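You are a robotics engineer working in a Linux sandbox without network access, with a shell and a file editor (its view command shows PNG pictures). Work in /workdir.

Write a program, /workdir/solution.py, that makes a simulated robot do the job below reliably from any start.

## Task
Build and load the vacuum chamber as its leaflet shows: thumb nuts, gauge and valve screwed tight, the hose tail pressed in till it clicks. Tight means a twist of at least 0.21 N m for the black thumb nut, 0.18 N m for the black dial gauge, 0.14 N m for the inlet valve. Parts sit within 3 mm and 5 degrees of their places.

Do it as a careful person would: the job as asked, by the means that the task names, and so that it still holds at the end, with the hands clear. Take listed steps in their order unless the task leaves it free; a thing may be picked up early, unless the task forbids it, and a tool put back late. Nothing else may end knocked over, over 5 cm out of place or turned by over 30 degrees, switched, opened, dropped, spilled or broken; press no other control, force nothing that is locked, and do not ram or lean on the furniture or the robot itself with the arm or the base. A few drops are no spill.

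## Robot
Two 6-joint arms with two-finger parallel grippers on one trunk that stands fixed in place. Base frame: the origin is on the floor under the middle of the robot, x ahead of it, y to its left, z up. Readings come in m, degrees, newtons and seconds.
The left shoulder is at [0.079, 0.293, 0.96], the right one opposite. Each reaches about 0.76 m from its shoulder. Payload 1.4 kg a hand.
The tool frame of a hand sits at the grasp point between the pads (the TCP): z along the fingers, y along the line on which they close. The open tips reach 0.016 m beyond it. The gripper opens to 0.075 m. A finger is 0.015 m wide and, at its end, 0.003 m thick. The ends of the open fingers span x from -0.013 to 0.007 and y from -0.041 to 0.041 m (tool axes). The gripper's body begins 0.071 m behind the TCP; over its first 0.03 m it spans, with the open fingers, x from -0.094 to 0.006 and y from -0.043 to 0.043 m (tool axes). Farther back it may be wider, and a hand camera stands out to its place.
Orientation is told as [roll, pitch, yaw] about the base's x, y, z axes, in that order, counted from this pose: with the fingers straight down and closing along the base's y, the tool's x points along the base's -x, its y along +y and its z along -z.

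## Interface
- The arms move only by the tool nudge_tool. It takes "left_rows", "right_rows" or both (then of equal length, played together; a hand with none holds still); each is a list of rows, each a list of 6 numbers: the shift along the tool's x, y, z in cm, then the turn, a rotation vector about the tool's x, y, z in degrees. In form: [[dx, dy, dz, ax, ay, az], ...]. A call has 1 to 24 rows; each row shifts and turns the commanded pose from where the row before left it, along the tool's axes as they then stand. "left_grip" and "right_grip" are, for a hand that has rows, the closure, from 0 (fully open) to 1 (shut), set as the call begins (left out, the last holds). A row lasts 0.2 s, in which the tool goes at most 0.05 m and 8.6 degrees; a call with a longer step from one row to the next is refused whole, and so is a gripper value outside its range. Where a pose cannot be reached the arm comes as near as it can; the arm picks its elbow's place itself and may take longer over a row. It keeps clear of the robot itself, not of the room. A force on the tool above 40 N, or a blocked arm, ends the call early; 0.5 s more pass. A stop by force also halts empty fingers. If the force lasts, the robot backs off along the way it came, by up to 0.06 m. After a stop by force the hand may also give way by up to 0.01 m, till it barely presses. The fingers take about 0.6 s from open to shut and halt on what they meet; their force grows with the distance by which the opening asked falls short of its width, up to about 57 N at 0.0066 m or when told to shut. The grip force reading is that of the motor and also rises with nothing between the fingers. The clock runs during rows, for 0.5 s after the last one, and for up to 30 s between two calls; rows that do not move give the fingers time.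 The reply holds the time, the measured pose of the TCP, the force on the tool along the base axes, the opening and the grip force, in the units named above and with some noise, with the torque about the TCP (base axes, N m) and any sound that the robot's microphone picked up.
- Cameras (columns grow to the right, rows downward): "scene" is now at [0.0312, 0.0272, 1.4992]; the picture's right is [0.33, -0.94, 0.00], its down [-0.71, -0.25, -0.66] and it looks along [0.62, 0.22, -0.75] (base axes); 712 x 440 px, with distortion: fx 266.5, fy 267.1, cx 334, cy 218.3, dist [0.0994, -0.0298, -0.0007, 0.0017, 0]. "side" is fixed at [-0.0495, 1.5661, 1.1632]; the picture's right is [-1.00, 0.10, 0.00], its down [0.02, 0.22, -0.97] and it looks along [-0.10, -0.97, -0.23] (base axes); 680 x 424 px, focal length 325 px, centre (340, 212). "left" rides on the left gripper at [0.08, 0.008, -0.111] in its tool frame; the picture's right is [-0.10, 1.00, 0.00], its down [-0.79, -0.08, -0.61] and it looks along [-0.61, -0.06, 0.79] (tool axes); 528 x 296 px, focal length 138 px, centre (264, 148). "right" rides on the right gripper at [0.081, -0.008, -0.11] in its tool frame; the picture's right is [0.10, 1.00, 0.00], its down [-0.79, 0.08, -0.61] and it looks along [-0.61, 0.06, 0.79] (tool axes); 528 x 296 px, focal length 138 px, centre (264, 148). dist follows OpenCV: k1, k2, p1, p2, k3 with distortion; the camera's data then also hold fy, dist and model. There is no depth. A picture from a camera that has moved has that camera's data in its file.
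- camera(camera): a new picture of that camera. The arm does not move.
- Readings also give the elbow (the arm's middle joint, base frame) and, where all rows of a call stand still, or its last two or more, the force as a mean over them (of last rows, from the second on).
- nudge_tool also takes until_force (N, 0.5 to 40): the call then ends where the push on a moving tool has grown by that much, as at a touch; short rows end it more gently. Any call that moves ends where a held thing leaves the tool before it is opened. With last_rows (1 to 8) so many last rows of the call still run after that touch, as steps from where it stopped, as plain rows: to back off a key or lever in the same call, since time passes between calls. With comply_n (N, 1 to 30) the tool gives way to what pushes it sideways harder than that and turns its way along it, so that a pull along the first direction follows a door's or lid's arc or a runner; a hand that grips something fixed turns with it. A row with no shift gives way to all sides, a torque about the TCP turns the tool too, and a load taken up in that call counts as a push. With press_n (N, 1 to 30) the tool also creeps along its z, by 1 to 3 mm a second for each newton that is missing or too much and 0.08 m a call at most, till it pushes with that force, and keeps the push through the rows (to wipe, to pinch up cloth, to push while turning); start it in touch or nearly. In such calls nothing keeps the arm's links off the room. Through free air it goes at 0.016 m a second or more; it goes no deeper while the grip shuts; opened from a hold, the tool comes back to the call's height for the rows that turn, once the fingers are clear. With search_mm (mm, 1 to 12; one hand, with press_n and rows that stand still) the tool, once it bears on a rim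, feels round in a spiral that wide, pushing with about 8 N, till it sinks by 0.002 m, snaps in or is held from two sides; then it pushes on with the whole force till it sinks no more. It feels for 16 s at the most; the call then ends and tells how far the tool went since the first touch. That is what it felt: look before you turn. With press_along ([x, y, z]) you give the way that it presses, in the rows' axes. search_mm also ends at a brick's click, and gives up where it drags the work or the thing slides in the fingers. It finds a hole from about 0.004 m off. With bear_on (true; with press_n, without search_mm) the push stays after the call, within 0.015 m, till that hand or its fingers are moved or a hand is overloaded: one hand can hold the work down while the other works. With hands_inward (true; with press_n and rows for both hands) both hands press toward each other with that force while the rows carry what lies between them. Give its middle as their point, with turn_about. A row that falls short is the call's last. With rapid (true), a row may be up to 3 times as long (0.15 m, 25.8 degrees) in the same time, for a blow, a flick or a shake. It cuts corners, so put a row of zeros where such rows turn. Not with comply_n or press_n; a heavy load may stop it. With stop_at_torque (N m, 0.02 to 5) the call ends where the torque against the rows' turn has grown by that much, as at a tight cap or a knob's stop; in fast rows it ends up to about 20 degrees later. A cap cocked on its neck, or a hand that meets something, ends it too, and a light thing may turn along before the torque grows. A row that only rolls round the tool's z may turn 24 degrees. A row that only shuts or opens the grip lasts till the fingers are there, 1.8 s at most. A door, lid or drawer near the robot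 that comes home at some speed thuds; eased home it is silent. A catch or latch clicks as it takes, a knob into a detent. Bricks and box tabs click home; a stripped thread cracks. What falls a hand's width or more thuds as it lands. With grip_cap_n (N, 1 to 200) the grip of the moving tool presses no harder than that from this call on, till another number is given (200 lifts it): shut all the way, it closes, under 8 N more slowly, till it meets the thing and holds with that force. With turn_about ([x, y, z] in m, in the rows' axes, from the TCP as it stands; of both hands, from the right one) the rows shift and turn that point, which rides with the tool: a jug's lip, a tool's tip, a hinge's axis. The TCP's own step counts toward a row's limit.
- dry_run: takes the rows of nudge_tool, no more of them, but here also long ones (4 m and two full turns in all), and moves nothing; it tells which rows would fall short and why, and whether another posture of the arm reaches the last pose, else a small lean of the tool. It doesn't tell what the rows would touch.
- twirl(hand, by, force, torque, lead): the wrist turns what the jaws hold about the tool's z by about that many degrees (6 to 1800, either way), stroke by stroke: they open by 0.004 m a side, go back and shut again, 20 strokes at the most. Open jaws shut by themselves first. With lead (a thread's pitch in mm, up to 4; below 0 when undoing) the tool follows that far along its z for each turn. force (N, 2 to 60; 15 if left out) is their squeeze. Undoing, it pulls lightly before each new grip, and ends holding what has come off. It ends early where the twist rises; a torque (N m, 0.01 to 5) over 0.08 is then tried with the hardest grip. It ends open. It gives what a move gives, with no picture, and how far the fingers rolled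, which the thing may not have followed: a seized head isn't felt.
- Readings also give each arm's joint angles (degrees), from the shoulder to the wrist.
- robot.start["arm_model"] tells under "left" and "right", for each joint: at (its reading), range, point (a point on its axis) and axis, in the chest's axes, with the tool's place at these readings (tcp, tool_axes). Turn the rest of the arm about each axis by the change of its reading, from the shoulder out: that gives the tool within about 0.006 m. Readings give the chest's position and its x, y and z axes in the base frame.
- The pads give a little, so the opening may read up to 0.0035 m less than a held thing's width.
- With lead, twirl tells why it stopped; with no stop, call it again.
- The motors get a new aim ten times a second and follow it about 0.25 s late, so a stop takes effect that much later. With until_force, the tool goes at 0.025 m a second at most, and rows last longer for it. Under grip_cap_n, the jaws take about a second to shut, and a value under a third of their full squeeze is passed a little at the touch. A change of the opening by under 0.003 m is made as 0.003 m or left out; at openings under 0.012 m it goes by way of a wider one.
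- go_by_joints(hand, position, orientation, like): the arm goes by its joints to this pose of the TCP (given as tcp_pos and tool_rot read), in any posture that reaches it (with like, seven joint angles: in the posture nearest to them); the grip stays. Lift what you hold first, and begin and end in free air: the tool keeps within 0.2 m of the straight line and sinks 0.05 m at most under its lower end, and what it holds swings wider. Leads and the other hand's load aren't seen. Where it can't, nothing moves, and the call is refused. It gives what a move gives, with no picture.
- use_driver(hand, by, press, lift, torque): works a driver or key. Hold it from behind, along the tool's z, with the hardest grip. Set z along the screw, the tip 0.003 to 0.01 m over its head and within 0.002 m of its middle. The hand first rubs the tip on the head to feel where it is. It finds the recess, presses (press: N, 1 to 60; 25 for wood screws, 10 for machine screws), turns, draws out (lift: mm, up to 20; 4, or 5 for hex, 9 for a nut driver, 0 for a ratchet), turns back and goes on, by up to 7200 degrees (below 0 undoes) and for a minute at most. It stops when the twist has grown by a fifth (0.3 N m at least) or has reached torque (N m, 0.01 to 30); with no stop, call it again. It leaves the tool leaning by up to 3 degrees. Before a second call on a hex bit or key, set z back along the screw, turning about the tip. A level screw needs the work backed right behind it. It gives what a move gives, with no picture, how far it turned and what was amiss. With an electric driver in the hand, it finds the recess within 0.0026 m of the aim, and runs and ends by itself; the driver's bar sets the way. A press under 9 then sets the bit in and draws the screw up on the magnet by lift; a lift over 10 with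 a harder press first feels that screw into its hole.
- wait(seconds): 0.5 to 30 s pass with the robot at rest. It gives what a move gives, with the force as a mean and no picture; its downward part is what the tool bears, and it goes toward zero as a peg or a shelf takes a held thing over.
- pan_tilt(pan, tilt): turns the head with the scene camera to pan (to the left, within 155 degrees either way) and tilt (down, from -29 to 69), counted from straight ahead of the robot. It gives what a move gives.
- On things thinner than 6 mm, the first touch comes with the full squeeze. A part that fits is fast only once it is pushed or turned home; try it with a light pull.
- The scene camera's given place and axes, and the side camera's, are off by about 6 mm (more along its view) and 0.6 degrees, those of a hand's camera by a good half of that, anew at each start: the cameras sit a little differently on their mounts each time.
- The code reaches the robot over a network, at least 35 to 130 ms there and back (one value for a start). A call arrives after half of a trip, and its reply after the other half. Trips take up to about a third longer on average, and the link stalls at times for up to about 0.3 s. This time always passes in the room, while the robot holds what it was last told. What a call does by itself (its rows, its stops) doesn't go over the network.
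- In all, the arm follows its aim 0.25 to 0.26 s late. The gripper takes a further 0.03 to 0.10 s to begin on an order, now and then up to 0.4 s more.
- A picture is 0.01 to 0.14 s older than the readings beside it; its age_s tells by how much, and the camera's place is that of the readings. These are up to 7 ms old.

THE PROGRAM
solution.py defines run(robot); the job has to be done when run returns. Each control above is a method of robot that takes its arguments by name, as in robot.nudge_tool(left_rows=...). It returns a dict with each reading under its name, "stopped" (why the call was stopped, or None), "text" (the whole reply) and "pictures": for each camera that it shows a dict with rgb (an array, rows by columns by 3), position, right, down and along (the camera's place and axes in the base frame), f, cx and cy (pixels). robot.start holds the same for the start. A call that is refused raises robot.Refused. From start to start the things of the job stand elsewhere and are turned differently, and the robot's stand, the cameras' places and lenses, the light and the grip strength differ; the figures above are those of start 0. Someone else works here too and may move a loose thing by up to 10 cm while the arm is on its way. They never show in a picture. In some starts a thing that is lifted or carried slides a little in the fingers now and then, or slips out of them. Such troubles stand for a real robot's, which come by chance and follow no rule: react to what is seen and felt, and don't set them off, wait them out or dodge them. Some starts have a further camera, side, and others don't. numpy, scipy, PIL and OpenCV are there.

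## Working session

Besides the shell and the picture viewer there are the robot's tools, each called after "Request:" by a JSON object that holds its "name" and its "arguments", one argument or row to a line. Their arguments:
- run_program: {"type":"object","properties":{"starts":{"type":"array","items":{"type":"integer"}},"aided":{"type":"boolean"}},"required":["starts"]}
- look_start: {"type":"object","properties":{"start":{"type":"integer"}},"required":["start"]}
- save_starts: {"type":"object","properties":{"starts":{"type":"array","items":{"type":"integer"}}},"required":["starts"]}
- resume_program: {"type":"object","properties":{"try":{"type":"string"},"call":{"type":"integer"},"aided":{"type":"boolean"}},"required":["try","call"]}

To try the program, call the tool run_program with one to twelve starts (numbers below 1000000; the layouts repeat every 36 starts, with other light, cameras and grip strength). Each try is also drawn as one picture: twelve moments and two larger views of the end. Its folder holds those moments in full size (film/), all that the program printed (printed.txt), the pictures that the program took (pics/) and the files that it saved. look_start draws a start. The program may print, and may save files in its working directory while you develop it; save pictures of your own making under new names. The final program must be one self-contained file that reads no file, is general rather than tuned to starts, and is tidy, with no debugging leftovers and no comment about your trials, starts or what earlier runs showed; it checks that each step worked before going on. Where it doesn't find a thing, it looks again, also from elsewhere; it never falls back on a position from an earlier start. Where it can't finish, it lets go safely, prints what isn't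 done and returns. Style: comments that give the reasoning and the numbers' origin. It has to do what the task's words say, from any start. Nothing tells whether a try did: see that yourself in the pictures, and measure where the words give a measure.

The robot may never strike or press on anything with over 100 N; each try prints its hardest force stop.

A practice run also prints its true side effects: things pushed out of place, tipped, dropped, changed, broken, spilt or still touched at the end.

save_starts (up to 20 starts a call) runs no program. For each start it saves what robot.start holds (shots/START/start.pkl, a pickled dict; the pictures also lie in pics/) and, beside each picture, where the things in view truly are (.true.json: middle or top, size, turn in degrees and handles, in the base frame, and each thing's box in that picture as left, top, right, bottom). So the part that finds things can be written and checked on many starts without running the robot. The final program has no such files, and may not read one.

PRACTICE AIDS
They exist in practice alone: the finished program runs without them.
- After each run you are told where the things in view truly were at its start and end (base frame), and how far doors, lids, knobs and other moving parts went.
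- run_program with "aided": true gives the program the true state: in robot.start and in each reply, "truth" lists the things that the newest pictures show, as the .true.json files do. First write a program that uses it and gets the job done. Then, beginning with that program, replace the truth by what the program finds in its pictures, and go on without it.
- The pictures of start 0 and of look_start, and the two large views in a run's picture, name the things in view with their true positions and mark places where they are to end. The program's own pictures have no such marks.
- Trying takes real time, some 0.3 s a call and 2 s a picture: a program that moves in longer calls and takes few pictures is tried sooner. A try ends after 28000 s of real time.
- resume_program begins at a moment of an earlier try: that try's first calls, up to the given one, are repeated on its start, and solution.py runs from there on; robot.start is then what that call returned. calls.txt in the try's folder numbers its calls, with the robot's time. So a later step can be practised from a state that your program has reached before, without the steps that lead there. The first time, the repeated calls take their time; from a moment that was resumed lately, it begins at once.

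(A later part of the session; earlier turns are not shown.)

```bash
cd /workdir && wc -l src/*.py && cat src/k_handling.py
```

```text
   184 src/a_geometry.py
   164 src/b_shapes.py
   221 src/c_vision.py
   368 src/d_arm.py
   156 src/e_calibration.py
   175 src/f_parts.py
   148 src/g_finding.py
   146 src/h_planning.py
   240 src/i_cell.py
   168 src/ib_seeking.py
   130 src/j_grips.py
   344 src/k_handling.py
   186 src/l_arranging.py
   213 src/m_screwing.py
   197 src/n_job.py
  3040 total


# ---------------------------------------------------------------------------
# Handling: taking a part, bringing it over its place under both hands' cameras, setting it in.
# ---------------------------------------------------------------------------

SQUEEZE = {"ring": 8, "washer": 40, "cradle": 20, "black gasket": 20, "red gasket": 20, "nut": 40,
           "sinker": 35, "gauge": 35, "valve": 35, "tube": 45}  # N; the rest take the full grip
FULL_SQUEEZE = 200
LIFT, HOVER = 26 * MM, 13 * MM
APPROACH = {"base": 40 * MM, "tube": 42 * MM}  # the fingers' way down, where it is longer than LIFT
HIDDEN = ("washer", "ring", "nut")  # from the side, a finger covers these
NO_OFFSET = np.zeros(6)


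def nearest_turn(T, like, symmetry):
    """T turned about its own axis, as its symmetry allows, to lie as near as it can to `like`."""
    angle = yaw_of(inverse(T) @ like)
    return T @ flat(yaw=angle - (wrapped(angle, 2 * np.pi / symmetry) if symmetry else 0))


def pushing(*forces):
    return [np.r_[force, 0, 0, 0] for force in forces]


class Seat:
    """Where a part goes: `at` in the target's axes. Heights over that, in mm: `entry`, where it first meets
    what guides it; `rise`, from where it comes straight down; `drop`, where it is let go. It has `play` to
    each side, and its yaw matters as much as it moves a point at `lever`. It comes from `aside` of a neighbour."""

    def __init__(self, target, at, entry, rise, play, lever=0, drop=0, aside=0 * EX):
        self.target, self.expected, self.at = target, target.T, pose(at=np.array(at) * MM)
        self.entry, self.rise, self.play, self.lever, self.drop = np.array([entry, rise, play, lever, drop]) * MM
        self.aside, self.eyes = aside * MM, []  # the hands whose cameras see it

    @property
    def place(self):
        return self.target.T @ self.at

    def facing(self, T, arm):
        """T turned as near to the held part as the seat allows."""
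        return nearest_turn(T, arm.part, arm.held.symmetry if self.lever else 0)


class Handling(Seeking):
    # ----- taking

    def on_table(self, thing, T=None):
        """The end of a plan at which a part lies now, or would lie at T."""
        there = thing if T is None else Thing(thing.kind, T)
        poses = [there.T] if toppled(there.T) else thing.alike(there.T)
        return poses, APPROACH.get(thing.kind, LIFT), SIDE_ROOM, self.standing([thing]) + [there]

    def find_again(self, thing, arm, doubt=8 * MM, seen=None):
        """Look at a part from nearby; returns its pose as this arm reads it, which was `seen` last time."""
        view, correction = self.look(arm), np.eye(4)
        if thing.on_tray or thing.fitted:  # a small part's own outline tells its distance poorly
            correction, seen = self.anchored(view, self.one("tray" if thing.on_tray else "base")), None
        T = thing.T if seen is None else seen
        fit = self.sight(view, thing, T, doubt, *((0.1, 0.2) if thing.on_tray else (1.2, 5)))
        note("  sight", thing.kind, (fit.T[:3, 3] - thing.T[:3, 3]) * 1000, yaw_of(fit.T @ inverse(thing.T)) / DEG, fit.match, fit.seen)  #dev
        if fit.seen > 0.2:  # else it is hidden from here, and the grip will tell
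            if fit.match < 0.35 * thing.plainness:
                raise Missing(thing)
            self.set_pose(thing, fit.T)
            T = fit.T
        T = inverse(correction) @ T
        return turned(pose(thing.T[:3, :3], T[:3, 3]), yaw_of(T @ inverse(thing.T)) * EZ)

    def reach_for(self, plan, thing, side_room=SIDE_ROOM):
        """Bring the open fingers round a part; returns its pose in the tool's axes."""
        arm, held_at, tcp = plan.arm, inverse(thing.T) @ plan.poses[0] @ plan.grip.T, np.eye(4)
        way = upright_ways(arm, thing.T @ held_at, APPROACH.get(thing.kind, LIFT))
        self.make_room(arm, way)
        arm.set_opening(plan.grip.width + 2 * side_room)
        self.go(arm, way[-1])
        T = self.find_again(thing, arm, (25 if thing.kind in PAINT else 10) * MM)
        arm.move(arm.hover(tcp, T @ held_at, 10 * MM, aside=3.5 * MM), 0.01)
        T = self.find_again(thing, arm, seen=T)
        goal = T @ held_at
        arm.trim(tcp, goal, 0.8 * MM, 25 * MM * (thing.kind == "blank"))  # its pocket keeps a blank from turning
        if 0 < plan.grip.tip < 1 * MM:  # a thin part on a bare top: the fingertips have to rest on that
            arm.swing_to(tcp[:3, 3], goal[2, 3] + 3 * MM)
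            arm.dip(tcp[:3, 3], goal[2, 3] - 5 * MM)
            goal[2, 3] = arm.tool[2, 3] + plan.grip.tip
        else:
            arm.swing_to(tcp[:3, 3], goal[2, 3])
        note("  at grasp", (arm.tool[:3, 3] - goal[:3, 3]) * 1000, turn_vector(arm.tool @ inverse(goal)) / DEG)  #dev
        if norm(arm.tool[:3, 3] - goal[:3, 3]) > 6 * MM:
            raise Failed(f"the fingers do not get round the {thing.kind}")
        return inverse(arm.tool) @ goal @ inverse(plan.grip.T)

    def close_on(self, arm, thing, grip):
        arm.grip(0, grip_cap_n=SQUEEZE.get(thing.kind, FULL_SQUEEZE))
        note("  opening", arm.opening * 1000, arm.reading("finger_force"))  #dev
        # The pads give by up to 3.5 mm; a curved wall reads 2 mm thicker than it is.
        if not max(grip.width - 4 * MM, 1 * MM) < arm.opening < grip.width + 4 * MM:
            raise Failed(f"the fingers closed to {arm.opening / MM:.1f} mm on the {thing.kind}")

    def take(self, plan, thing):
        arm, grip, in_hand = plan.arm, plan.grip, self.reach_for(plan, thing)
        self.close_on(arm, thing, grip)
        if thing.on_tray:  # a strained hand would jam the part in its pocket
            arm.rest()
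        in_hand[1, 3] -= apply(in_hand, grip.T[:3, 3])[1]  # the closing fingers centre the part between them
        arm.held, arm.in_hand, arm.as_taken, arm.grasp = thing, in_hand, in_hand, grip
        thing.taken_from, thing.on_tray, thing.fitted = (thing.T, thing.on_tray), False, False
        arm.rise(LIFT)
        self.check_hold(arm, [self.look(arm)], 0.03)

    def check_hold(self, arm, views, margin, correction=np.eye(4)):
        """See how the part sits in the fingers; a change has to match better by `margin`.

        Between the pads a part can only slide, and swing about the line of grip.
        """
        thing, tool = arm.held, correction @ arm.tool
        if not arm.holds:
            raise Failed(f"the {thing.kind} has left the fingers")
        line, scale = tool[:3, 1], np.repeat([MM, DEG], 3)
        pads = flat(*apply(tool, 10 * MM * EZ), np.arctan2(-line[0], line[1]))  # level, with y along that line
        own = inverse(tool @ arm.as_taken) @ pads
        to_part = np.kron(np.eye(2), own[:3, :3])
        to_part[:3, 3:] = np.cross(own[:3, 3], own[:3, :3].T).T
        spread = np.diag([2, 1.5, 2, 3, 5, 3] if arm.grasp.rough else [2, 0.5, 2, 0.5, 1.5, 0.7])
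        sight = unit(apply(inverse(pads), views[0].T[:3, 3]) * [1, 0, 1])
        if thing.kind in HIDDEN:  # so small an outline tells little of its distance
            spread[:3, :3] -= 1.7 * np.outer(sight, sight)
        steps = np.vstack([spread[::2, ::2]] + [(*far * sight[::2], 0) for far in (3, 6) if len(views) > 1])
        spread = to_part * scale @ spread

        def best(slips, prior=None):
            starts = [pads @ nudged(scale * [x, 0, z, 0, swing, 0]) @ inverse(pads) @ tool @ arm.in_hand
                      for x, z, swing in slips]
            return max((self.fit(views, thing, spread @ spread.T, start if prior is None else prior,
                                 (3, 2, 1.5, 1.5), start) for start in starts), key=lambda fit: fit.odds)

        fit = best([(0, 0, 0), *steps, *-steps], tool @ arm.as_taken)
        if fit.match < 0.45:
            far = best(itertools.product([0], (0, -5, -10), (-24, -16, -8, 0, 8, 16, 24)))
            if far.match > fit.match + 0.12:
                fit, arm.as_taken = far, inverse(tool) @ far.T
                note("    SLID")  #dev
        kept = self.fit(views, thing, [0.01] * 6, tool @ arm.in_hand, (1.5,))
        change = inverse(pads) @ fit.T @ inverse(tool @ arm.in_hand) @ pads  #dev
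        note("    held", change[:3, 3] * 1000, turn_vector(change) / DEG, fit.match, kept.match, fit.seen, arm.opening * 1000)  #dev
        if max(fit.match, kept.match) < 0.2 * thing.plainness and fit.seen > 0.4:
            raise Failed(f"the {thing.kind} is not seen in the fingers")
        margin = 0.3 if thing.kind in ("washer", "tube") else margin  # what lies behind easily passes for their edges
        if fit.match > max(kept.match + margin, 0.3 * thing.plainness):
            arm.in_hand = inverse(tool) @ fit.T

    # ----- lining up

    def in_seat(self, thing, seat):
        """The end of a plan at which a part is let go in its seat."""
        poses = thing.alike(lifted(seat.place, seat.drop), any_turn=not seat.lever)
        return poses, seat.rise - seat.drop, SEAT_ROOM, self.standing([thing])

    def carry(self, arm, seat):
        """Bring the held part over its seat, turned as suits the way it now sits in the fingers."""
        thing, actual = arm.held, copy.copy(arm.grasp)
        actual.T, actual.cost = inverse(arm.in_hand), -20
        plan = best_plan([arm], thing, [self.in_seat(thing, seat)], [actual, arm.grasp])
        if not plan.arm:
            raise Failed(f"the {thing.kind} can't be set in with this grip")
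        mouth = lifted(plan.poses[0], seat.entry - seat.drop)
        way = upright_ways(arm, mouth @ plan.grip.T, seat.rise - seat.entry)
        tops = arm.chain.solve(np.array([shifted(arm.chain.tool(way[-1]), k * seat.aside) for k in (0, 1, 2)]))
        roomy = arm.room(tops) > DEG
        roomy[roomy] = Space(arm, self.standing()).clearance(tops[roomy], arm.opening) > 4 * MM
        self.make_room(arm, way)
        self.go(arm, tops[max(np.flatnonzero(roomy), default=0)], 0.02)
        foot = apply(mouth, thing.corners[::max(len(thing.corners) // 12, 1)] * [1, 1, 0.3])
        other, camera = self.other(arm), arm.chain.tool(way[0]) @ arm.mount
        seat.eyes = [arm, other] if thing.kind not in HIDDEN and self.watch(other, foot, camera, way) else [arm]
        self.come_over(arm, seat, self.sight_seat(arm, seat, [arm]))
        checkpoint(self, "over " + thing.kind)  #dev

    def come_over(self, arm, seat, goal):
        """Go to hover over a pose of the held part, by stages: a part that lands on something presses only lightly."""
        start, end = arm.tool, shifted(arm.hover(arm.in_hand, goal, HOVER), seat.aside)
        heights = [start[2, 3] - 40 * MM] * bool(seat.aside.any() and start[2, 3] - end[2, 3] > 50 * MM)
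        for height in heights + [end[2, 3]]:
            arm.move(shifted(end, (start - end)[:3, 3] * (height - end[2, 3]) / max(start[2, 3] - end[2, 3], MM)), 0.006)
            if arm.tool[2, 3] > height + 12 * MM:
                raise Failed(f"the {arm.held.kind} meets something on its way down")

    def sight_seat(self, arm, seat, eyes):
        """See how the held part and its seat lie; returns the seat's mouth as the arm reads it."""
        snapshot(self, seat, eyes)  #dev
        views, target, base = [self.look(hand) for hand in eyes], seat.target, self.one("base")
        correction = [self.anchored(view, base) for view in views][0]
        if target is not base:
            others = self.hiding(target, *[t for t in (base, self.one("lid")) if target.kind in ("rod", "port")])
            spread = np.array([1, 1, 0.5, 0.3, 0.3, 1]) * len(views) / 2
            fit = Fit(views, target.solids, seat.expected, spread, others, (2.5, 2, 1.5, 1.5))
            note("    target", (fit.T[:3, 3] - seat.expected[:3, 3]) * 1000, fit.match, fit.seen)  #dev
            target.T = fit.T if fit.match > 0.3 and fit.seen > 0.6 else target.T
        # Against the steel lid a single picture is faint: it has to speak clearly for a change.
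        self.check_hold(arm, views, 0.15 if len(views) == 1 else 0, correction)
        return seat.facing(inverse(correction) @ lifted(seat.place, seat.entry), arm)

    def line_up(self, arm, seat, offset=NO_OFFSET, within=0.3 * MM):
        """Bring the held part to a few millimetres over its seat's mouth, shifted and turned by `offset`."""
        point = arm.in_hand[:3, 3]
        for _ in range(7):
            mouth = self.sight_seat(arm, seat, seat.eyes)
            goal = shifted(turned(mouth, offset[3:]), offset[:3])
            miss, above = arm.landing_miss(arm.in_hand, goal), arm.part[2, 3] - goal[2, 3]
            askew = tilt_of(inverse(goal) @ arm.landing(arm.in_hand, goal))
            note("    miss", miss[:2] * 1000, miss[2] / DEG, "askew", askew / DEG, "above", above * 1000)  #dev
            wide = min(norm(miss[:2]), norm(miss[:2] + seat.aside[:2])) > 6 * MM
            if wide or abs(miss[2]) > 3 * DEG or askew > 2.5 * DEG or not 0.5 * MM < above < 2 * HOVER:
                self.come_over(arm, seat, goal)
            elif above < 8 * MM and norm(miss * [1, 1, seat.lever]) < 3 * MM:
                arm.trim(arm.in_hand, goal, max(within, seat.play / 3), seat.lever)
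                return mouth
            # The wrist lifts the part as it steps outward, and lowers it as it steps inward.
            if arm.landing_miss(arm.in_hand, goal)[:2] @ unit(goal[:2, 3] - arm.chain.root[:2]) > 2 * MM:
                arm.swing_to(point, goal[2, 3] + 5 * MM)
            arm.trim(arm.in_hand, goal, 0.8 * MM, seat.lever)
            arm.swing_to(point, goal[2, 3] + 5 * MM)
        raise Failed(f"the {arm.held.kind} does not come to rest over its seat")

    # ----- setting in and letting go

    def peck_in(self, arm, seat, pecks=9):
        """Sink the part into the mouth, and return that. While it lands on the rim, try where the hole most likely is.

        The hole is sought among guesses (x, y, z, yaw). The cameras place it to about 0.5 mm, now and then to 1.2;
        a single camera is less sure along its line of sight, and there the rim's height tells how far off it was.
        """
        depth, scale, count = min(7 * MM, seat.entry - seat.drop), np.array([1, 1, seat.lever]), 900
        sight = unit(arm.part[:3, 3] - (arm.tool @ arm.mount)[:3, 3]) * (2.0 if len(seat.eyes) == 1 else 0.5)
        guesses = (self.random.normal(size=(count, 4)) * self.random.choice([0.5, 0.5, 1.2], (count, 1))
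                   + np.outer(self.random.normal(size=count), np.r_[sight, 0])) * MM / arm.held.plainness
        holes, rims, offset = guesses[:, [0, 1, 3]] * [1, 1, 0.6 * (seat.lever > 0)], [], NO_OFFSET
        odds, near = np.ones(count), np.exp(-cdist(holes, holes, "sqeuclidean") / (2 * seat.play ** 2))
        for _ in range(pecks):
            mouth = self.line_up(arm, seat, offset)
            point, at = arm.in_hand[:3, 3], -arm.landing_miss(arm.in_hand, mouth) * scale
            rim = np.median(rims) if rims else 0.3 * MM
            for beyond in (5 * MM, depth + 2 * MM, depth + 6 * MM):
                arm.dip(point, mouth[2, 3] - beyond)
                under = mouth[2, 3] - arm.part[2, 3]
                if under > 0.65 * depth or -(0.8 if rims else 2) * MM < under - rim < 1 * MM:
                    break
            note("    under", under * 1000, "at", at * 1000, (arm.part - mouth)[:2, 3] * 1000)  #dev
            if under > 0.65 * depth:
                return mouth
            rims.append(under)
            odds *= 1 - 0.8 * np.exp(-(norm(holes - at) / seat.play) ** 4)
            # The wrist and the pads give by about 0.3 mm under a peck.
            level = np.exp(-0.5 * ((np.median(rims[:3]) - 0.3 * MM + guesses[:, 2]) / (0.6 * MM)) ** 2) + 0.01
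            x, y, yaw = holes[np.argmax(near @ (odds * level))] / np.maximum(scale, 1e-6)
            offset = np.array([x, y, 0, 0, 0, yaw])
            arm.swing_to(point, mouth[2, 3] - min(under, 0) + 4.5 * MM)
        return None

    def hook_on(self, arm, seat, back):
        """Thread a washer or a nut on its rod, from `back` mm short of it, and return the seat's mouth.

        Tipped, it lets the edge of the rod's end reach into its hole even if it is 2 mm off. Drawing the hole's
        wall against the rod then centres it, and there it is levelled.
        """
        space, point = Space(arm, self.standing()), arm.in_hand[:3, 3]

        def ease(tip):  # drawn away from the robot, it slides more readily
            q = arm.chain.solve(turned(lifted(arm.part, -HOVER), tip) @ inverse(arm.in_hand))
            return min(arm.room(q) / DEG, 8) - 2 * np.nan_to_num(space.crowding(q, arm.opening)) - 5 * tip @ arm.tool[:3, 1]

        tip = max((way * 17 * DEG * unit(arm.tool[:3, 1] * [1, 1, 0]) for way in (1, -1)), key=ease)
        ahead = unit(np.cross(EZ, tip))  # the side that is raised
        arm.move(shifted(turned(arm.part, tip), -back * MM * ahead) @ inverse(arm.in_hand), 0.015)
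        mouth = self.line_up(arm, seat, np.r_[-back * MM * ahead, tip], 0.7 * MM)
        arm.dip(point, mouth[2, 3] - 4 * MM)
        if arm.part[2, 3] > mouth[2, 3] + 1.5 * MM:
            arm.dip(point, mouth[2, 3] - 5 * MM)
        def tell(label):  #dev
            d = (arm.part - mouth)[:3, 3] * 1000  #dev
            note("    hook", label, np.array([d @ ahead, d @ unit(tip), d[2]]), "tip", tip @ arm.tool[:3, 1] / DEG, arm.reading("contact_force"))  #dev
        tell("touch")  #dev
        touch, force = arm.part[:3, 3], -2 * EZ
        if abs(touch[2] - mouth[2, 3]) > 3.3 * MM:  # whatever it rests on, that is not the rod's end
            return None
        for pull in (2.5, 4, 6):
            last, force = force, pull * ahead - 2 * EZ
            arm.move(shifted(arm.tool, 3 * MM * ahead - MM * EZ), 0.001, push=pushing(last, force), at=point)
            tell(f"swept{pull}")  #dev
            gone = arm.part[:3, 3] - touch
            if gone @ ahead > 11 * MM:
                return None
            if gone[2] < -2.5 * MM:
                break
        level = pose(mouth[:3, :3], arm.part[:3, 3] - 3 * MM * EZ)
        arm.move(level @ inverse(arm.in_hand), 0.012, push=pushing(force, 2.5 * (ahead - EZ), -2 * EZ), at=point)
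        tell("level")  #dev
        level = arm.part[:3, 3]
        if touch[2] - level[2] < 3.5 * MM:
            return None
        arm.move(shifted(arm.tool, -3 * MM * ahead), push=pushing(-2 * EZ, -2 * ahead), at=point)
        tell("tug")  #dev
        return mouth if (level - arm.part[:3, 3]) @ ahead < 7 * MM else None  # beside the rod it comes away

    def lower(self, arm, seat, mouth):
        """Go on down from the mouth, harder while the part sticks; tells whether it got there."""
        goal, point = lifted(mouth, seat.drop - seat.entry), arm.in_hand[:3, 3]
        for force in (1 if seat.drop else 2, 3, 5):
            arm.move(goal @ inverse(arm.in_hand), 0.003, push=pushing(0 * EZ, -force * EZ), at=point)
            short = arm.part[:3, 3] - goal[:3, 3]
            note("    down", short * 1000, turn_vector(arm.part @ inverse(goal)) / DEG)  #dev
            if short[2] < 2.5 * MM:
                break
        return short[2] < 2.5 * MM and norm(short[:2]) < seat.play + 4.5 * MM

    def set_in(self, arm, seat):
        if seat.drop >= seat.entry:  # the fingers can't follow it in, but it has play enough to fall into place
            mouth = self.line_up(arm, seat)
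            return arm.swing_to(arm.in_hand[:3, 3], mouth[2, 3])
        over = arm.tool
        for back in (4, 7.5, 1, 5.5, None) if seat.target.kind == "rod" else [None]:
            mouth = self.hook_on(arm, seat, back) if back else self.peck_in(arm, seat)
            if mouth is not None and self.lower(arm, seat, mouth):
                return None
            arm.rise(over[2, 3] - arm.tool[2, 3])
            arm.move(over)
        raise Failed(f"the {arm.held.kind} does not go into its seat")

    def let_go(self, arm, T, rise, side_room):
        thing, width = arm.held, arm.grasp.width
        arm.rest()
        arm.grip(width + 2 * side_room)
        thing.T, arm.held = T, None
        arm.rise(rise)

    def sits(self, thing, eyes):
        """Whether a part that was built in is seen in its place."""
        views = [self.look(hand) for hand in eyes]
        for view in views:
            self.anchored(view, self.one("base"))
        fit = max((self.fit(views, thing, (1, 1, 1.5, 1.5, 1.5, 3), reaches=(3, 2, 1.5, 1.5), start=lifted(thing.T, by * MM))
                   for by in (0, 2)), key=lambda fit: fit.match)
        note("  SITS", thing.kind, (fit.T - thing.T)[:3, 3] * 1000, turn_vector(fit.T @ inverse(thing.T)) / DEG, fit.match, fit.seen)  #dev
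        return fit.match > 0.45 * thing.plainness and norm((fit.T - thing.T)[:3, 3]) < 4.5 * MM
```

```bash
cd /workdir && cat src/n_job.py
```

```text
# ---------------------------------------------------------------------------
# The job, in the leaflet's order.
# ---------------------------------------------------------------------------

ORDER = (["black gasket", "cradle"] + ["blank"] * 3 + ["sinker", "tube", "red gasket", "lid"] + ["washer"] * 3
         + ["nut"] * 3 + ["ring"] * 2 + ["valve", "gauge", "tail"])
TROUBLES = Failed, ValueError, IndexError  # the last two: a reckoning that has no answer, as for an empty picture
TAIL_CATCH = 2.5 * MM  # over its seat, the hose tail stands on its catch


class Job(Screwing):
    def seat_for(self, kind):
        """The next seat for a part of this kind, on what has been built so far."""
        base, done = self.one("base"), sum(thing.fitted for thing in self.all(kind))
        if kind == "blank":  # the far pocket first: the hand then has no blank to reach over
            cradle = self.one("cradle")
            taken = [blank.T[:3, 3] for blank in self.all(kind) if blank.fitted]
            pockets = {x: apply(cradle.T, x * MM * EX) for x in POCKETS}
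            x = max((x for x, at in pockets.items() if all(norm(at - other) > 12 * MM for other in taken)),
                    key=lambda x: reach_to(self.arms[1], pockets[x]))
            away = sum((unit((pockets[x] - at) * [1, 1, 0]) for at in taken if norm(pockets[x] - at) < 36 * MM), 0 * EX)
            return Seat(cradle, (x, 0, 4), entry=16, rise=105, play=0.55, lever=10, aside=5.5 * away)
        if kind in ("washer", "nut"):
            rod = Thing("rod", base.T @ pose(at=np.r_[RODS[2 - done], ROD_TOP] * MM))
            down, drop = (23, 4.5) if kind == "washer" else (21, 9.5)
            return Seat(rod, (0, 0, -down), entry=down, rise=45, play=0.45, drop=drop)
        if kind in ("ring", *PORTS):
            port = Thing("port", self.one("lid").T @ pose(at=np.r_[PORTS.get(kind) or [*PORTS.values()][done], 16] * MM))
            if kind == "ring":
                return Seat(port, (0, 0, -1.3), entry=3.3, rise=30, play=1, drop=3.3)
            return Seat(port, (0, 0, 2.7 if kind == "valve" else 2.1), entry=11, rise=35, play=0.5, drop=5)
        if kind == "red gasket":
            return Seat(self.one("tube"), (0, 0, 104), entry=6, rise=50, play=1)
        if kind == "tail":
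            return Seat(self.one("valve"), (0, 0, VALVE_TOP), entry=12, rise=35, play=0.5, drop=4.5)
        return {"black gasket": Seat(base, (0, 0, FLOOR), entry=13.6, rise=160, play=2, drop=15.5),
                "cradle": Seat(base, (0, 0, FLOOR), entry=8, rise=40, play=1, lever=35),
                "sinker": Seat(base, (0, 0, 90.8), entry=6, rise=30, play=1, lever=30),
                "tube": Seat(base, (0, 0, 16.8), entry=9.5, rise=155, play=2.2),
                "lid": Seat(base, (0, 0, 131), entry=29, rise=45, play=0.5, lever=74)}[kind]

    # ----- mishaps

    def persist(self, thing, action, attempts=9):
        """Do something with a part; after a mishap, put things right and try again."""
        mishap = None
        for attempt in range(attempts):
            try:
                if mishap:
                    self.recover(thing, mishap, attempt)
                return action()
            except TROUBLES as failure:
                note("FAILED", failure if isinstance(failure, Failed) else "BUG " + traceback.format_exc())  #dev
                checkpoint(self, "failed " + thing.kind)  #dev
                mishap = failure
        raise mishap

    def withdraw(self, arm):
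        """Open a hand that has lost its part, and lift the hand clear of the work."""
        arm.realign()
        arm.rest()
        if arm.held and not arm.holds:
            thing, arm.held = arm.held, None
            fell_back = norm((arm.part - thing.taken_from[0])[:2, 3]) < 12 * MM
            thing.T, thing.on_tray = thing.taken_from if fell_back else (arm.part, False)
        if not arm.held and arm.closure == 1:
            arm.grip(arm.opening + 10 * MM)
        middles, radii = arm_balls(arm, arm.q, arm.opening)
        over = norm((middles - self.one("base").T[:3, 3])[:, :2]) < BASE_RADIUS
        lack = np.max(TABLE + np.where(over, ROD_TOP + 20, 50) * MM - middles[:, 2] + radii)
        if lack > 0 or Space(arm, self.standing()).clearance(arm.q, arm.opening) < 10 * MM:
            arm.rise(max(lack, LIFT))

    def recover(self, thing, mishap, attempt):
        for arm in self.arms:
            self.withdraw(arm)
        arm = self.holder(thing)
        if isinstance(mishap, Missing):
            self.locate(mishap.thing)
        elif not arm and (attempt % 2 == 0 or not thing.fitted):
            self.locate(thing)
        elif arm and thing.kind not in STEMMED and attempt % (4 if thing.size[2] < 4 * MM else 2) == 0:
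            self.lay_by(arm)  # for a new grip; a thin part is hard to take up again

    def holder(self, thing):
        return next((arm for arm in self.arms if arm.held is thing), None)

    # ----- the steps

    def loading_cost(self, site):
        """How tight it would be between the rods, for the cradle and the blanks, with the base at a site."""
        trial, cost = copy.copy(self), 0
        trial.things = [Thing("base", pose(self.one("base").T[:3, :3], site))]
        for kind in ORDER[1:5]:
            seat = trial.seat_for(kind)
            part, arm = Thing(kind, seat.place), self.nearer_arm(self.one(kind))
            cost += min(best_plan([arm], part, [trial.in_seat(part, seat)]).cost, 8)
            trial.things.append(part)
            part.fitted = True
        return cost / 2

    def bring_base_near(self):
        base = self.one("base")
        sites = [(cost + self.loading_cost(site) + 20 * self.homeless(site), site)
                 for cost, site in itertools.islice(self.sites(), 12)]
        sites = sorted(sites, key=lambda site: site[0])[:5]
        site = min(sites, key=lambda site: site[0] + np.clip(self.drag_plan(site[1]).cost, 15, 75) / 12)[1]
        note("SITE", site)  #dev
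        for _ in range(3):
            self.clear_way(site)
            if norm(site - base.T[:3, 3]) > 15 * MM:
                self.drag_base(site)
        self.measure_base()

    def fetch(self, thing, seat):
        """Take a part with a grip that also suits its seat; where there is none, set it aside first."""
        for _ in range(5):
            plan = best_plan(self.arms, thing, [self.on_table(thing), self.in_seat(thing, seat)])
            if plan.arm and not (thing.kind == "cradle" and plan.grip.width < 5 * MM):  # its thin wall is a poor hold
                note("PLAN", thing.kind, plan.arm.side, plan.cost, plan.grip.lean / DEG, plan.grip.width * 1000)  #dev
                self.take(plan, thing)
                checkpoint(self, "took " + thing.kind)  #dev
                return plan.arm
            self.set_aside(thing, onward=[self.in_seat(thing, seat)])
        raise Failed(f"no way to bring the {thing.kind} to its place")

    def install(self, thing):
        seat = self.seat_for(thing.kind)
        arm = self.holder(thing) or self.fetch(thing, seat)
        self.carry(arm, seat)
        self.set_in(arm, seat)
        thing.slack = THREADS[thing.kind].way if thing.kind in THREADS else TAIL_CATCH * (thing.kind == "tail")
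        self.link.heard()
        self.let_go(arm, seat.facing(lifted(seat.place, thing.slack), arm), max(seat.rise - seat.drop, 0.03), SEAT_ROOM)
        # A washer hardly shows against the lid; that it slid down its rod has to do.
        seen = thing.kind == "washer" or (not self.link.heard("thud") and self.sits(thing, seat.eyes))
        thing.fitted = True
        if not seen:
            self.locate(thing)
        checkpoint(self, "done " + thing.kind)  #dev
        if not thing.fitted:
            raise Failed(f"the {thing.kind} has not stayed in its place")

    def build_in(self, thing, tighten=True):
        """Bring a part to its place unless it is there, and make it fast; returns how far a screw was turned."""
        if not thing.fitted:
            self.install(thing)
        if thing.kind == "tail":
            self.press_home(thing)
        return self.screw(thing, tighten) if thing.kind in THREADS else 0

    def tighten_nuts(self):
        """Put the last nut on and go round, till each has held its twist since any was turned."""
        nuts, firm = sorted(self.all("nut"), key=lambda nut: nut.fitted), 0
        for nut in itertools.islice(itertools.cycle(nuts), 9):
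            firm = 1 if self.persist(nut, lambda: self.build_in(nut)) > 45 * DEG else firm + 1
            if firm == len(nuts):
                return

    def add(self, kind):
        thing, *more = [thing for thing in self.all(kind) if not thing.fitted]
        if kind == "nut" and not more:
            self.tighten_nuts()
        else:  # the first nuts are only run down, so that the lid closes evenly
            self.persist(thing, lambda: self.build_in(thing, tighten=kind != "nut"))

    def steps(self):
        """What is to do, as (its name, the call that does it)."""
        return [("finding the parts", self.survey), ("base", lambda: self.persist(self.one("base"), self.bring_base_near))
                ] + [(kind, lambda kind=kind: self.add(kind)) for kind in ORDER]

    def finish(self):
        """Put down what a hand still holds, and take both hands clear."""
        for arm in self.arms:
            try:
                if self.all("base"):
                    self.withdraw(arm)
                if arm.held:
                    self.lay_by(arm)
                self.park(arm)
            except TROUBLES as failure:
                print(f"The {arm.side} hand is not clear: {failure}.")


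def run(robot):
    job = Job(robot)
    steps = job.steps()
    try:
        while steps:
            steps[0][1]()
            steps.pop(0)
        print("The chamber is built and loaded.")
    except TROUBLES as failure:
        print(f"Stopped: {failure}. Not done: {', '.join(name for name, _ in steps)}.")
    job.finish()
```

```bash
cd /workdir && cat src/f_parts.py src/j_grips.py
```

```text
# ---------------------------------------------------------------------------
# The parts. Sizes (mm) were measured from close-up pictures. A part's origin is the
# middle of the face it stands on; the base's label and the gauge's dial face its -y.
# ---------------------------------------------------------------------------

TABLE = 0.74
LIGHT, BLUE, RED = (0.87, -0.35, 0.35), (-0.4, -0.5, 0.8), (-0.3, 0.95, 0)
STEEL_ON_BLUE, STEEL_ON_WOOD, BRASS = (0.94, 0.2, -0.3), (0, -0.7, 0.7), (0, 0.5, -0.85)
HAZE = (-0.3, -3, 1.5)  # the tube's tint is faint, so it counts threefold
FLOOR, ROD_TOP, VALVE_TOP = 12.8, 160, 43.7
RODS = [(0, 74), (-56.7, -47.6), (56.7, -47.6)]
POCKETS = (-24, 0, 24)
PORTS = {"gauge": (-32, 0), "valve": (32, 0)}


def mark(radius, z, **more):
    """A circle drawn on a face: the mouth of a hole."""
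    return Round(radius, (z - 0.1, z), edges="t", clear=True, **more)


def base_solids():
    solids = [Round(88, (0, FLOOR), tone=BLUE),
              Round(46.25, (FLOOR, 26.3), hole=43.65, edges="tT", tone=STEEL_ON_BLUE),
              box((-30.2, 30.2), (-76, -70.1), (FLOOR, 12.9), edges="t", tone=STEEL_ON_BLUE)]
    for side in (1, -1):
        solids.append(box((-30, 30), (-1.6, 1.6), (FLOOR, 20.7), at=(0, 17.75 * side), edges="t", tone=STEEL_ON_BLUE))
        solids.append(box((-1.7, 1.7), (-8, 8), (FLOOR, 20.7), at=(40.3 * side, 0), edges="t", tone=STEEL_ON_BLUE))
    for at in RODS:
        solids += [hexagon(7.6, (FLOOR, 18.4), at=at, edges="t", tone=STEEL_ON_BLUE),
                   Round(3.9, (18.4, 132), at=at, edges="s"), Round(3.9, (132, ROD_TOP), at=at, edges="ts")]
    return solids


def lid_solids():
    a = np.arange(72) * 5 * DEG
    circle = np.column_stack([np.cos(a), np.sin(a)])
    rim = np.vstack([63 * circle] + [14.1 * circle[::3] + at for at in RODS])
    solids = [Prism(rim[ConvexHull(rim).vertices], (0, 6), edges="t", tone=STEEL_ON_WOOD)]
    solids += [mark(4.6, 6, at=at, tone=DARK) for at in RODS]
    for at in PORTS.values():
        solids += [Round(18.3, (6, 6.5), at=at, edges="t", tone=BRASS), hexagon(15, (6.5, 16), at=at, edges=""),
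                   mark(7, 14.7, at=at, tone=DARK)]
    return solids


def cradle_walls():
    return ([box((-37.5, 37.5), (-2, 2), (0, 20), at=(0, 13 * side)) for side in (1, -1)]
            + [box((-1.2, 1.2), (-15, 15), (0, 20), at=(x, 0)) for x in (-36.3, -12, 12, 36.3)]
            + [box((-37.5, 37.5), (-15, 15), (0, 4))])


def stem(radius):
    """Its end is left out: over a hole, that is easily taken for the hole's rim."""
    return Round(radius, (-11, 0), edges="s")


def gauge_solids():
    dial = pose(turn(90 * DEG * EX), (0, 0, 41.8 * MM))
    return [Round(26.2, (-11.4, 11.2), frame=dial), box((-6.7, 6.7), (-6.7, 6.7), (3, 17), edges="s"),
            Round(9.5, (0, 3), edges="bs"), stem(5.9)]


def valve_solids():
    return [hexagon(11.4, (0, 8), edges="bs"), Round(10.9, (8, 30), edges="s"), Round(9.5, (30, VALVE_TOP), edges="ts"),
            mark(5, VALVE_TOP, tone=DARK), box((-16.5, 16.5), (-19, -14.7), (15.3, 24), tone=RED), stem(5.9)]


TRAY_TOP = 18
PEGS = [(56 * k, 0) for k in range(-2, 3)]
TRAY_PLACES = [("washer", (*at, 26)) for at in PEGS[:3]] + [("ring", (*at, 26)) for at in PEGS[3:]] + [
    ("gauge", (-106, 66, TRAY_TOP)), ("valve", (-48, 66, TRAY_TOP)), ("tail", (-3.7, 66, TRAY_TOP))] + [
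    ("blank", (38 + 45 * k, 66, 5)) for k in range(3)]

# kind: (solids as the cameras see them, how many times it repeats in a full turn; 0 for round)
SHAPES = {
    "base": (base_solids(), 1),
    "black gasket": ([Round(59.8, (0, 4), hole=48.5, edges="tbTB", tone=DARK)], 0),
    "cradle": ([box((-37.5, 37.5), (-15, 15), (0, 20), tone=LIGHT)] + [
        box((-10.2, 10.2), (-10.5, 10.5), (19.9, 20), at=(x, 0), edges="t", tone=DARK, clear=True) for x in POCKETS], 2),
    "blank": ([box((-10, 10), (-10, 10), (0, 79.5))], 4),
    "sinker": ([box((-38.8, 38.8), (-14.8, 14.8), (0, 12), edges="ts"), Round(6.5, (12, 24), edges="ts")], 2),
    "tube": ([Glass(54, (0, 110), hole=48.8, edges="s", tone=HAZE, clear=True)], 0),
    "red gasket": ([Round(59.8, (0, 10), hole=46.8, edges="tbT", tone=RED)], 0),
    "lid": (lid_solids(), 1),
    "washer": ([Round(11, (0, 2), edges=""), mark(11, 2.1), mark(4.45, 2.1)], 0),
    "nut": ([Round(14.8, (5.9, 15.4), tone=DARK), Round(9, (0, 5.9), edges=""), mark(4, 15.4, tone=DARK),
             mark(8.6, -0.05, tone=BRASS), mark(4, -0.05, tone=DARK)], 0),
    "ring": ([Round(10, (0, 3), hole=6.8, edges="tbT", tone=BLUE)], 0),
    "gauge": (gauge_solids(), 1),
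    "valve": (valve_solids(), 1),
    "tail": ([Round(7.4, (0, 9.6)), Round(4.2, (9.6, 33), edges="ts"), stem(4.2)], 0),
    "rod": ([Round(3.9, (-12, 0), edges="s"), mark(3.9, 0.05)], 0),  # its free end
    "port": ([Round(13, (-9.5, -1.3), edges=""), mark(7, -1.25, tone=DARK)], 0),  # its top
    "tray": ([box((-141.6, 147.8), (-26, 94), (0, TRAY_TOP), edges="tb")], 1),
}
BODIES = {  # where what a finger meets differs from what a camera sees
    "cradle": cradle_walls(),
    "tube": SHAPES["tube"][0],
    "lid": [solid for solid in SHAPES["lid"][0] if not solid.clear] + [Round(20, (-12, 0))],
    "battens": [Round(70, (0, 8))],  # under the black gasket; a fingertip may rest on them
    "clutter": [box((190, 600), (-60, 130), (0, 45)), box((170, 600), (130, 400), (0, 100))],  # right of the tray
    "tray": SHAPES["tray"][0] + [Round(5.5, (TRAY_TOP, 26), at=at) for at in PEGS],
}
PLAINNESS = {"tube": 0.5, "lid": 0.65, "valve": 0.65, "gauge": 0.65}  # how well its edges show, where not fully
# Other ways to lie after a fall, the easiest to right first: (tilt about y, turn about its own axis), in degrees.
RESTS = {"blank": [(90, 0)], "tube": [(90, 0)], "nut": [(90, 0), (180, 0)],
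         "cradle": [(90, 0), (90, 90), (180, 0)], "sinker": [(90, 0), (90, 90), (124, 90), (180, 0)],
         "valve": [(60, 90), (90, -15), (90, -90), (90, -165), (116, 90), (180, 0)],
         "gauge": [(68, 0), (68, 180), (90, 90), (90, -90)], "tail": [(90, 0), (97, 0)]}
REVERSIBLE = ("blank", "washer", "ring", "black gasket", "tube")
STEMMED = ("valve", "gauge", "tail")  # these hardly stand on the table


class Thing:
    """A part or an obstacle, at the pose T."""

    def __init__(self, kind, T, body=None):
        self.kind, self.T = kind, T
        self.solids, self.symmetry = SHAPES.get(kind, ([], 1))
        self.body = body or BODIES.get(kind) or [s for s in self.solids if not s.clear]
        self.corners = np.vstack([apply(s.frame, np.column_stack([ring, np.full(len(ring), z)]))
                                  for s in self.body for ring in [s.footprint()]
                                  for z in np.linspace(s.low, s.high, int((s.high - s.low) / 0.03) + 2)])
        self.bounds, self.plainness = (self.corners.min(0), self.corners.max(0)), PLAINNESS.get(kind, 1)
        self.middle, self.size = np.mean(self.bounds, 0), np.ptp(self.bounds, axis=0)
        self.fitted = self.on_tray = False  # built into the chamber; still in its place on the tray
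        self.taken_from = T, False  # its pose, and whether on the tray, when it was last taken
        self.slack = self.twist = 0.0  # of a screw: its way down to its seat; the last twist read on it

    def distance(self, points, far):
        """Distance of points from the thing; any over `far` may be given as too small, but not under it."""
        p = apply(inverse(self.T), points)
        distance = norm(np.maximum(np.maximum(self.bounds[0] - p, p - self.bounds[1]), 0))
        near = distance < far
        if near.any():
            distance[near] = np.min([s.distance(p[near]) for s in self.body], 0)
        return distance

    def shadow_distance(self, points):
        """Distance of points from the thing as seen from above; negative inside its outline."""
        hull = ConvexHull(apply(self.T, self.corners)[:, :2]).equations
        return (points[..., :2] @ hull[:, :2].T + hull[:, 2]).max(-1)

    def alike(self, T, any_turn=False):
        """The poses that look the same as T, or all its turns about its own axis."""
        step = 2 * np.pi / self.symmetry if self.symmetry and not any_turn else 10 * DEG
        return [T @ flat(yaw=yaw) for yaw in np.arange(0, 2 * np.pi - 1e-6, step)]

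    def rests(self):
        """The rotations in which it can lie, upright first."""
        return [turn(tilt * DEG * EY) @ turn(spin * DEG * EZ) for tilt, spin in [(0, 0)] + RESTS.get(self.kind, [])]

    def laid_out(self, rest, place, step=30 * DEG, every=False):
        """Its poses on a level place, in a rest turned `every` way, or each way that looks different."""
        repeats = 1 if every or abs(rest[2, 2]) < 0.99 else self.symmetry or 360
        T = pose(rest, -np.r_[(rest @ self.middle)[:2], (self.corners @ rest[2]).min()])
        return [flat(*place, yaw) @ T for yaw in np.arange(0, 2 * np.pi / repeats - 1e-6, step)]

    def right_way_up(self, T):
        flip = pose(turn(np.pi * EX), 2 * self.middle[2] * EZ)
        return T @ flip if self.kind in REVERSIBLE and T[2, 2] < -0.1 else T


def tray_parts(tray):
    parts = [Thing(kind, tray.T @ pose(at=np.array(at) * MM)) for kind, at in TRAY_PLACES]
    for part in parts:
        part.on_tray = True
    return parts


def joined(main, parts):
    """The solids of a thing and of the parts on it, in its own axes."""
    return [solid.moved(inverse(main.T) @ thing.T) for thing in (main, *parts) for solid in thing.solids]


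# ---------------------------------------------------------------------------
# Grips. The fingers always close level; the hand may lean about that line, which
# lengthens its reach. About 20 degrees suits the slant of the fingertips best.
# ---------------------------------------------------------------------------

PAD = np.array([(x, 0, z) for z in np.arange(-15, 16.1, 0.5) for x in np.arange(-9, 6.1, 0.5)
                if x > -6 - 1.1 * (16 - z)]) * MM
LEANS = np.array([0, 6, 12, 18, 24, 30, 36, 42, 47, 52]) * DEG
BOTH_WAYS = (0, 180)

# kind: [(where on the part, directions of closing, width there, height of the fingertips and of the
#         top of the faces they grip, how much worse this grip is than the best)], in mm and degrees
PINCHES = {
    "base": [(45 * np.array([np.cos(a * DEG), np.sin(a * DEG)]), (a, a + 180), 2.6, 14.5, 25.6, 0)
             for a in range(0, 360, 10)],
    "black gasket": [((54.2, 0), BOTH_WAYS, 11.3, tip, 4, cost) for tip, cost in ((-1.5, 0), (0.9, 3))],
    "red gasket": [((53.3, 0), BOTH_WAYS, 13, 2, 10, 0)],
    "tube": [((51.4, 0), BOTH_WAYS, 5.2, 88, 110, 0)],
    "cradle": [((x, 0), (90,), 30, 10, 20, (x / 20) ** 2) for x in (-31, -20, 0, 20, 31)] + [
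        ((x, 0), (0,), 2.4, 15.5, 20, 5) for x in (-36.3, 36.3)],
    "blank": [((0, 0), (0,), 20, 58, 80, 0), ((0, 0), (0,), 20, 66, 80, 1)],
    "sinker": [((0, 0), (90,), 30, 3, 12, 0)] + [((0, 0), range(0, 180, 15), 13, 14, 24, 1)],
    "lid": [(at, range(30, 360, 60), 26, 8, 16, 0) for at in PORTS.values()],
    "washer": [((0, 0), (0,), 22, -3.5, 2, 0), ((0, 0), (0,), 22, 0.9, 2.9, 8)],
    "nut": [((0, 0), (0,), 30, 3, 15, 0)],
    "ring": [((0, 0), (0,), 20, -1.5, 3, 0), ((0, 0), (0,), 20, 0.9, 3.9, 8)],
    "valve": [((0, 0), range(0, 360, 20), 19, 31.5, 43.7, 0)],
    "gauge": [((0, 0), (90, 270), 22, 40, 62, 0)],
    "tail": [((0, 0), (0,), 8, 13.5, 30, 0)],
}
# Further pinches for a part that has toppled: (middle, line of closing, width)
GIRTHS = {"blank": [((0, 0, z), EX, 20) for z in (12, 40)], "gauge": [((0, 0, 42), EX, 52)],
          "cradle": [((x, 0, 10), EZ, 20) for x in (12, 32)], "sinker": [((25, 0, 6), EZ, 12), ((28, 0, 6), EY, 30)],
          "nut": [((0, 0, 7.7), EZ, 15.4)], "valve": [((0, 0, 16.3), EZ, 54.7)], "tail": [((0, 0, 11), EZ, 44)]}
SIDE_ROOM, SEAT_ROOM = 8 * MM, 4 * MM  # between each open finger and the part: to take it, and to let it go


class Grip:
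    """The tool's pose T in a part's axes, with the pads' touching part centred on `at`."""

    def __init__(self, at, across, lean, width, tip, top, cost=0.0):
        R = hand_axes(across - np.pi / 2, lean)
        pad = PAD @ R.T
        height = tip * MM - pad[:, 2].min()
        touching = pad[pad[:, 2] + height < top * MM].mean(0)
        self.T = pose(R, np.r_[np.array(at) * MM - touching[:2], height])
        self.lean, self.width, self.tip = lean, width * MM, tip * MM
        self.cost, self.rough = cost + abs(lean - 20 * DEG) / (30 * DEG), False


def grips_for(kind):
    return [Grip(at, across * DEG, lean, *rest) for at, directions, *rest in PINCHES[kind]
            for across in directions for lean in LEANS]


def toppled_grips(thing, T):
    """Grips on a part that lies at T, along those of its pinches that are about level.

    Taken with the hand leaned far back, it comes upright as the hand leans forward.
    """
    pinches = [(np.r_[at, (tip + top) / 2], turn(across * DEG * EZ)[:, 0], width, cost)
               for at, directions, width, tip, top, cost in PINCHES[thing.kind] for across in directions if across < 180]
    grips, seen = [], set()
    for U, (at, line, width, cost), way in itertools.product(
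            thing.alike(T), pinches + [(*girth, 2) for girth in GIRTHS.get(thing.kind, [])], (1, -1)):
        line, side = way * U[:3, :3] @ line, unit(np.cross(EZ, way * U[:3, :3] @ line))
        frame = pose(np.column_stack([line, side, np.cross(line, side)]), apply(U, np.array(at) * MM))
        if abs(line[2]) < (0.2 if thing.symmetry else 0.1) and frame.round(3).tobytes() not in seen:
            seen.add(frame.round(3).tobytes())
            for lean, depth in itertools.product([*-LEANS[1:8], *LEANS], (3, 7)):
                grip = Grip((0, 0), 0, lean, width, -depth, depth, cost + 2 / depth + 3 * abs(line[2]))
                grip.T, grip.rough = inverse(T) @ frame @ grip.T, True
                grips.append(grip)
    return grips


def upright_ways(arm, poses, rise):
    """Joint angles (..., 5, 6) along the straight way up from tool poses."""
    poses = np.repeat(poses[..., None, :, :], 5, -3)
    poses[..., 2, 3] += rise * np.array([0, 0.2, 0.45, 0.7, 1])
    return arm.chain.solve(poses)


def way_costs(space, poses, rise, opening):
    """How poor each tool pose is, with the way up from it: inf if it is unreachable or in something."""
    q = upright_ways(space.arm, poses, rise)
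    room = space.arm.room(q).min(-1)
    costs = np.full(room.shape, np.inf)
    able = np.argwhere(room > 1.5 * DEG)
    for first in range(0, len(able), 100):
        some = tuple(able[first:first + 100].T)
        # Leaned farther than it ever has to for reach, the hand is hard to steer.
        lean = np.arctan2(-poses[some][:, 2, 0], -poses[some][:, 2, 2])
        crowding = space.crowding(q[some], opening).max(-1) + (np.maximum(lean - LEANS[-1], 0) / (8 * DEG)) ** 2
        # The wrist's sideways joint is best near its middle: there its small steps move the tip level.
        sideways = (q[some][:, 0, 4] - 90 * DEG) / (35 * DEG)
        costs[some] = np.where(crowding < 12, crowding + 8 * DEG / room[some] + sideways ** 2, np.inf)
    return costs


def overhangs(things):
    """The room under the fitted lid: a hand can't come down into it."""
    rim = SHAPES["lid"][0][0].corners / MM
    return [Thing("overhang", t.T, [Prism(rim, (-130, 0))]) for t in things if t.kind == "lid" and t.fitted]


class Plan:
    """Which arm takes a part with which grip, and the part's pose at each end."""

    def __init__(self, cost, arm=None, grip=None, poses=None):
        self.cost, self.arm, self.grip, self.poses = cost, arm, grip, poses


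def best_plan(arms, thing, ends, grips=None):
    """`ends` are (the poses that the part may have there, rise, room beside the fingers, things around)."""
    first, best = ends[0][0][0], Plan(np.inf)
    grips = grips or (toppled_grips(thing, first) if toppled(first) else grips_for(thing.kind))
    for arm, width in itertools.product(arms, {grip.width for grip in grips}):
        some = [grip for grip in grips if grip.width == width]
        costs, chosen = np.array([grip.cost for grip in some]), []
        for poses, rise, side_room, things in ends:
            live, tools = costs < best.cost, np.array(poses) @ np.array([grip.T for grip in some])[:, None]
            each = np.full(tools.shape[:2], np.inf)
            each[live] = way_costs(Space(arm, things + overhangs(things)), tools[live], rise, width + 2 * side_room)
            costs, chosen = costs + each.min(1), chosen + [np.array(poses)[each.argmin(1)]]
        if costs.min() < best.cost:
            best = Plan(costs.min(), arm, some[costs.argmin()], [poses[costs.argmin()] for poses in chosen])
    return best
```

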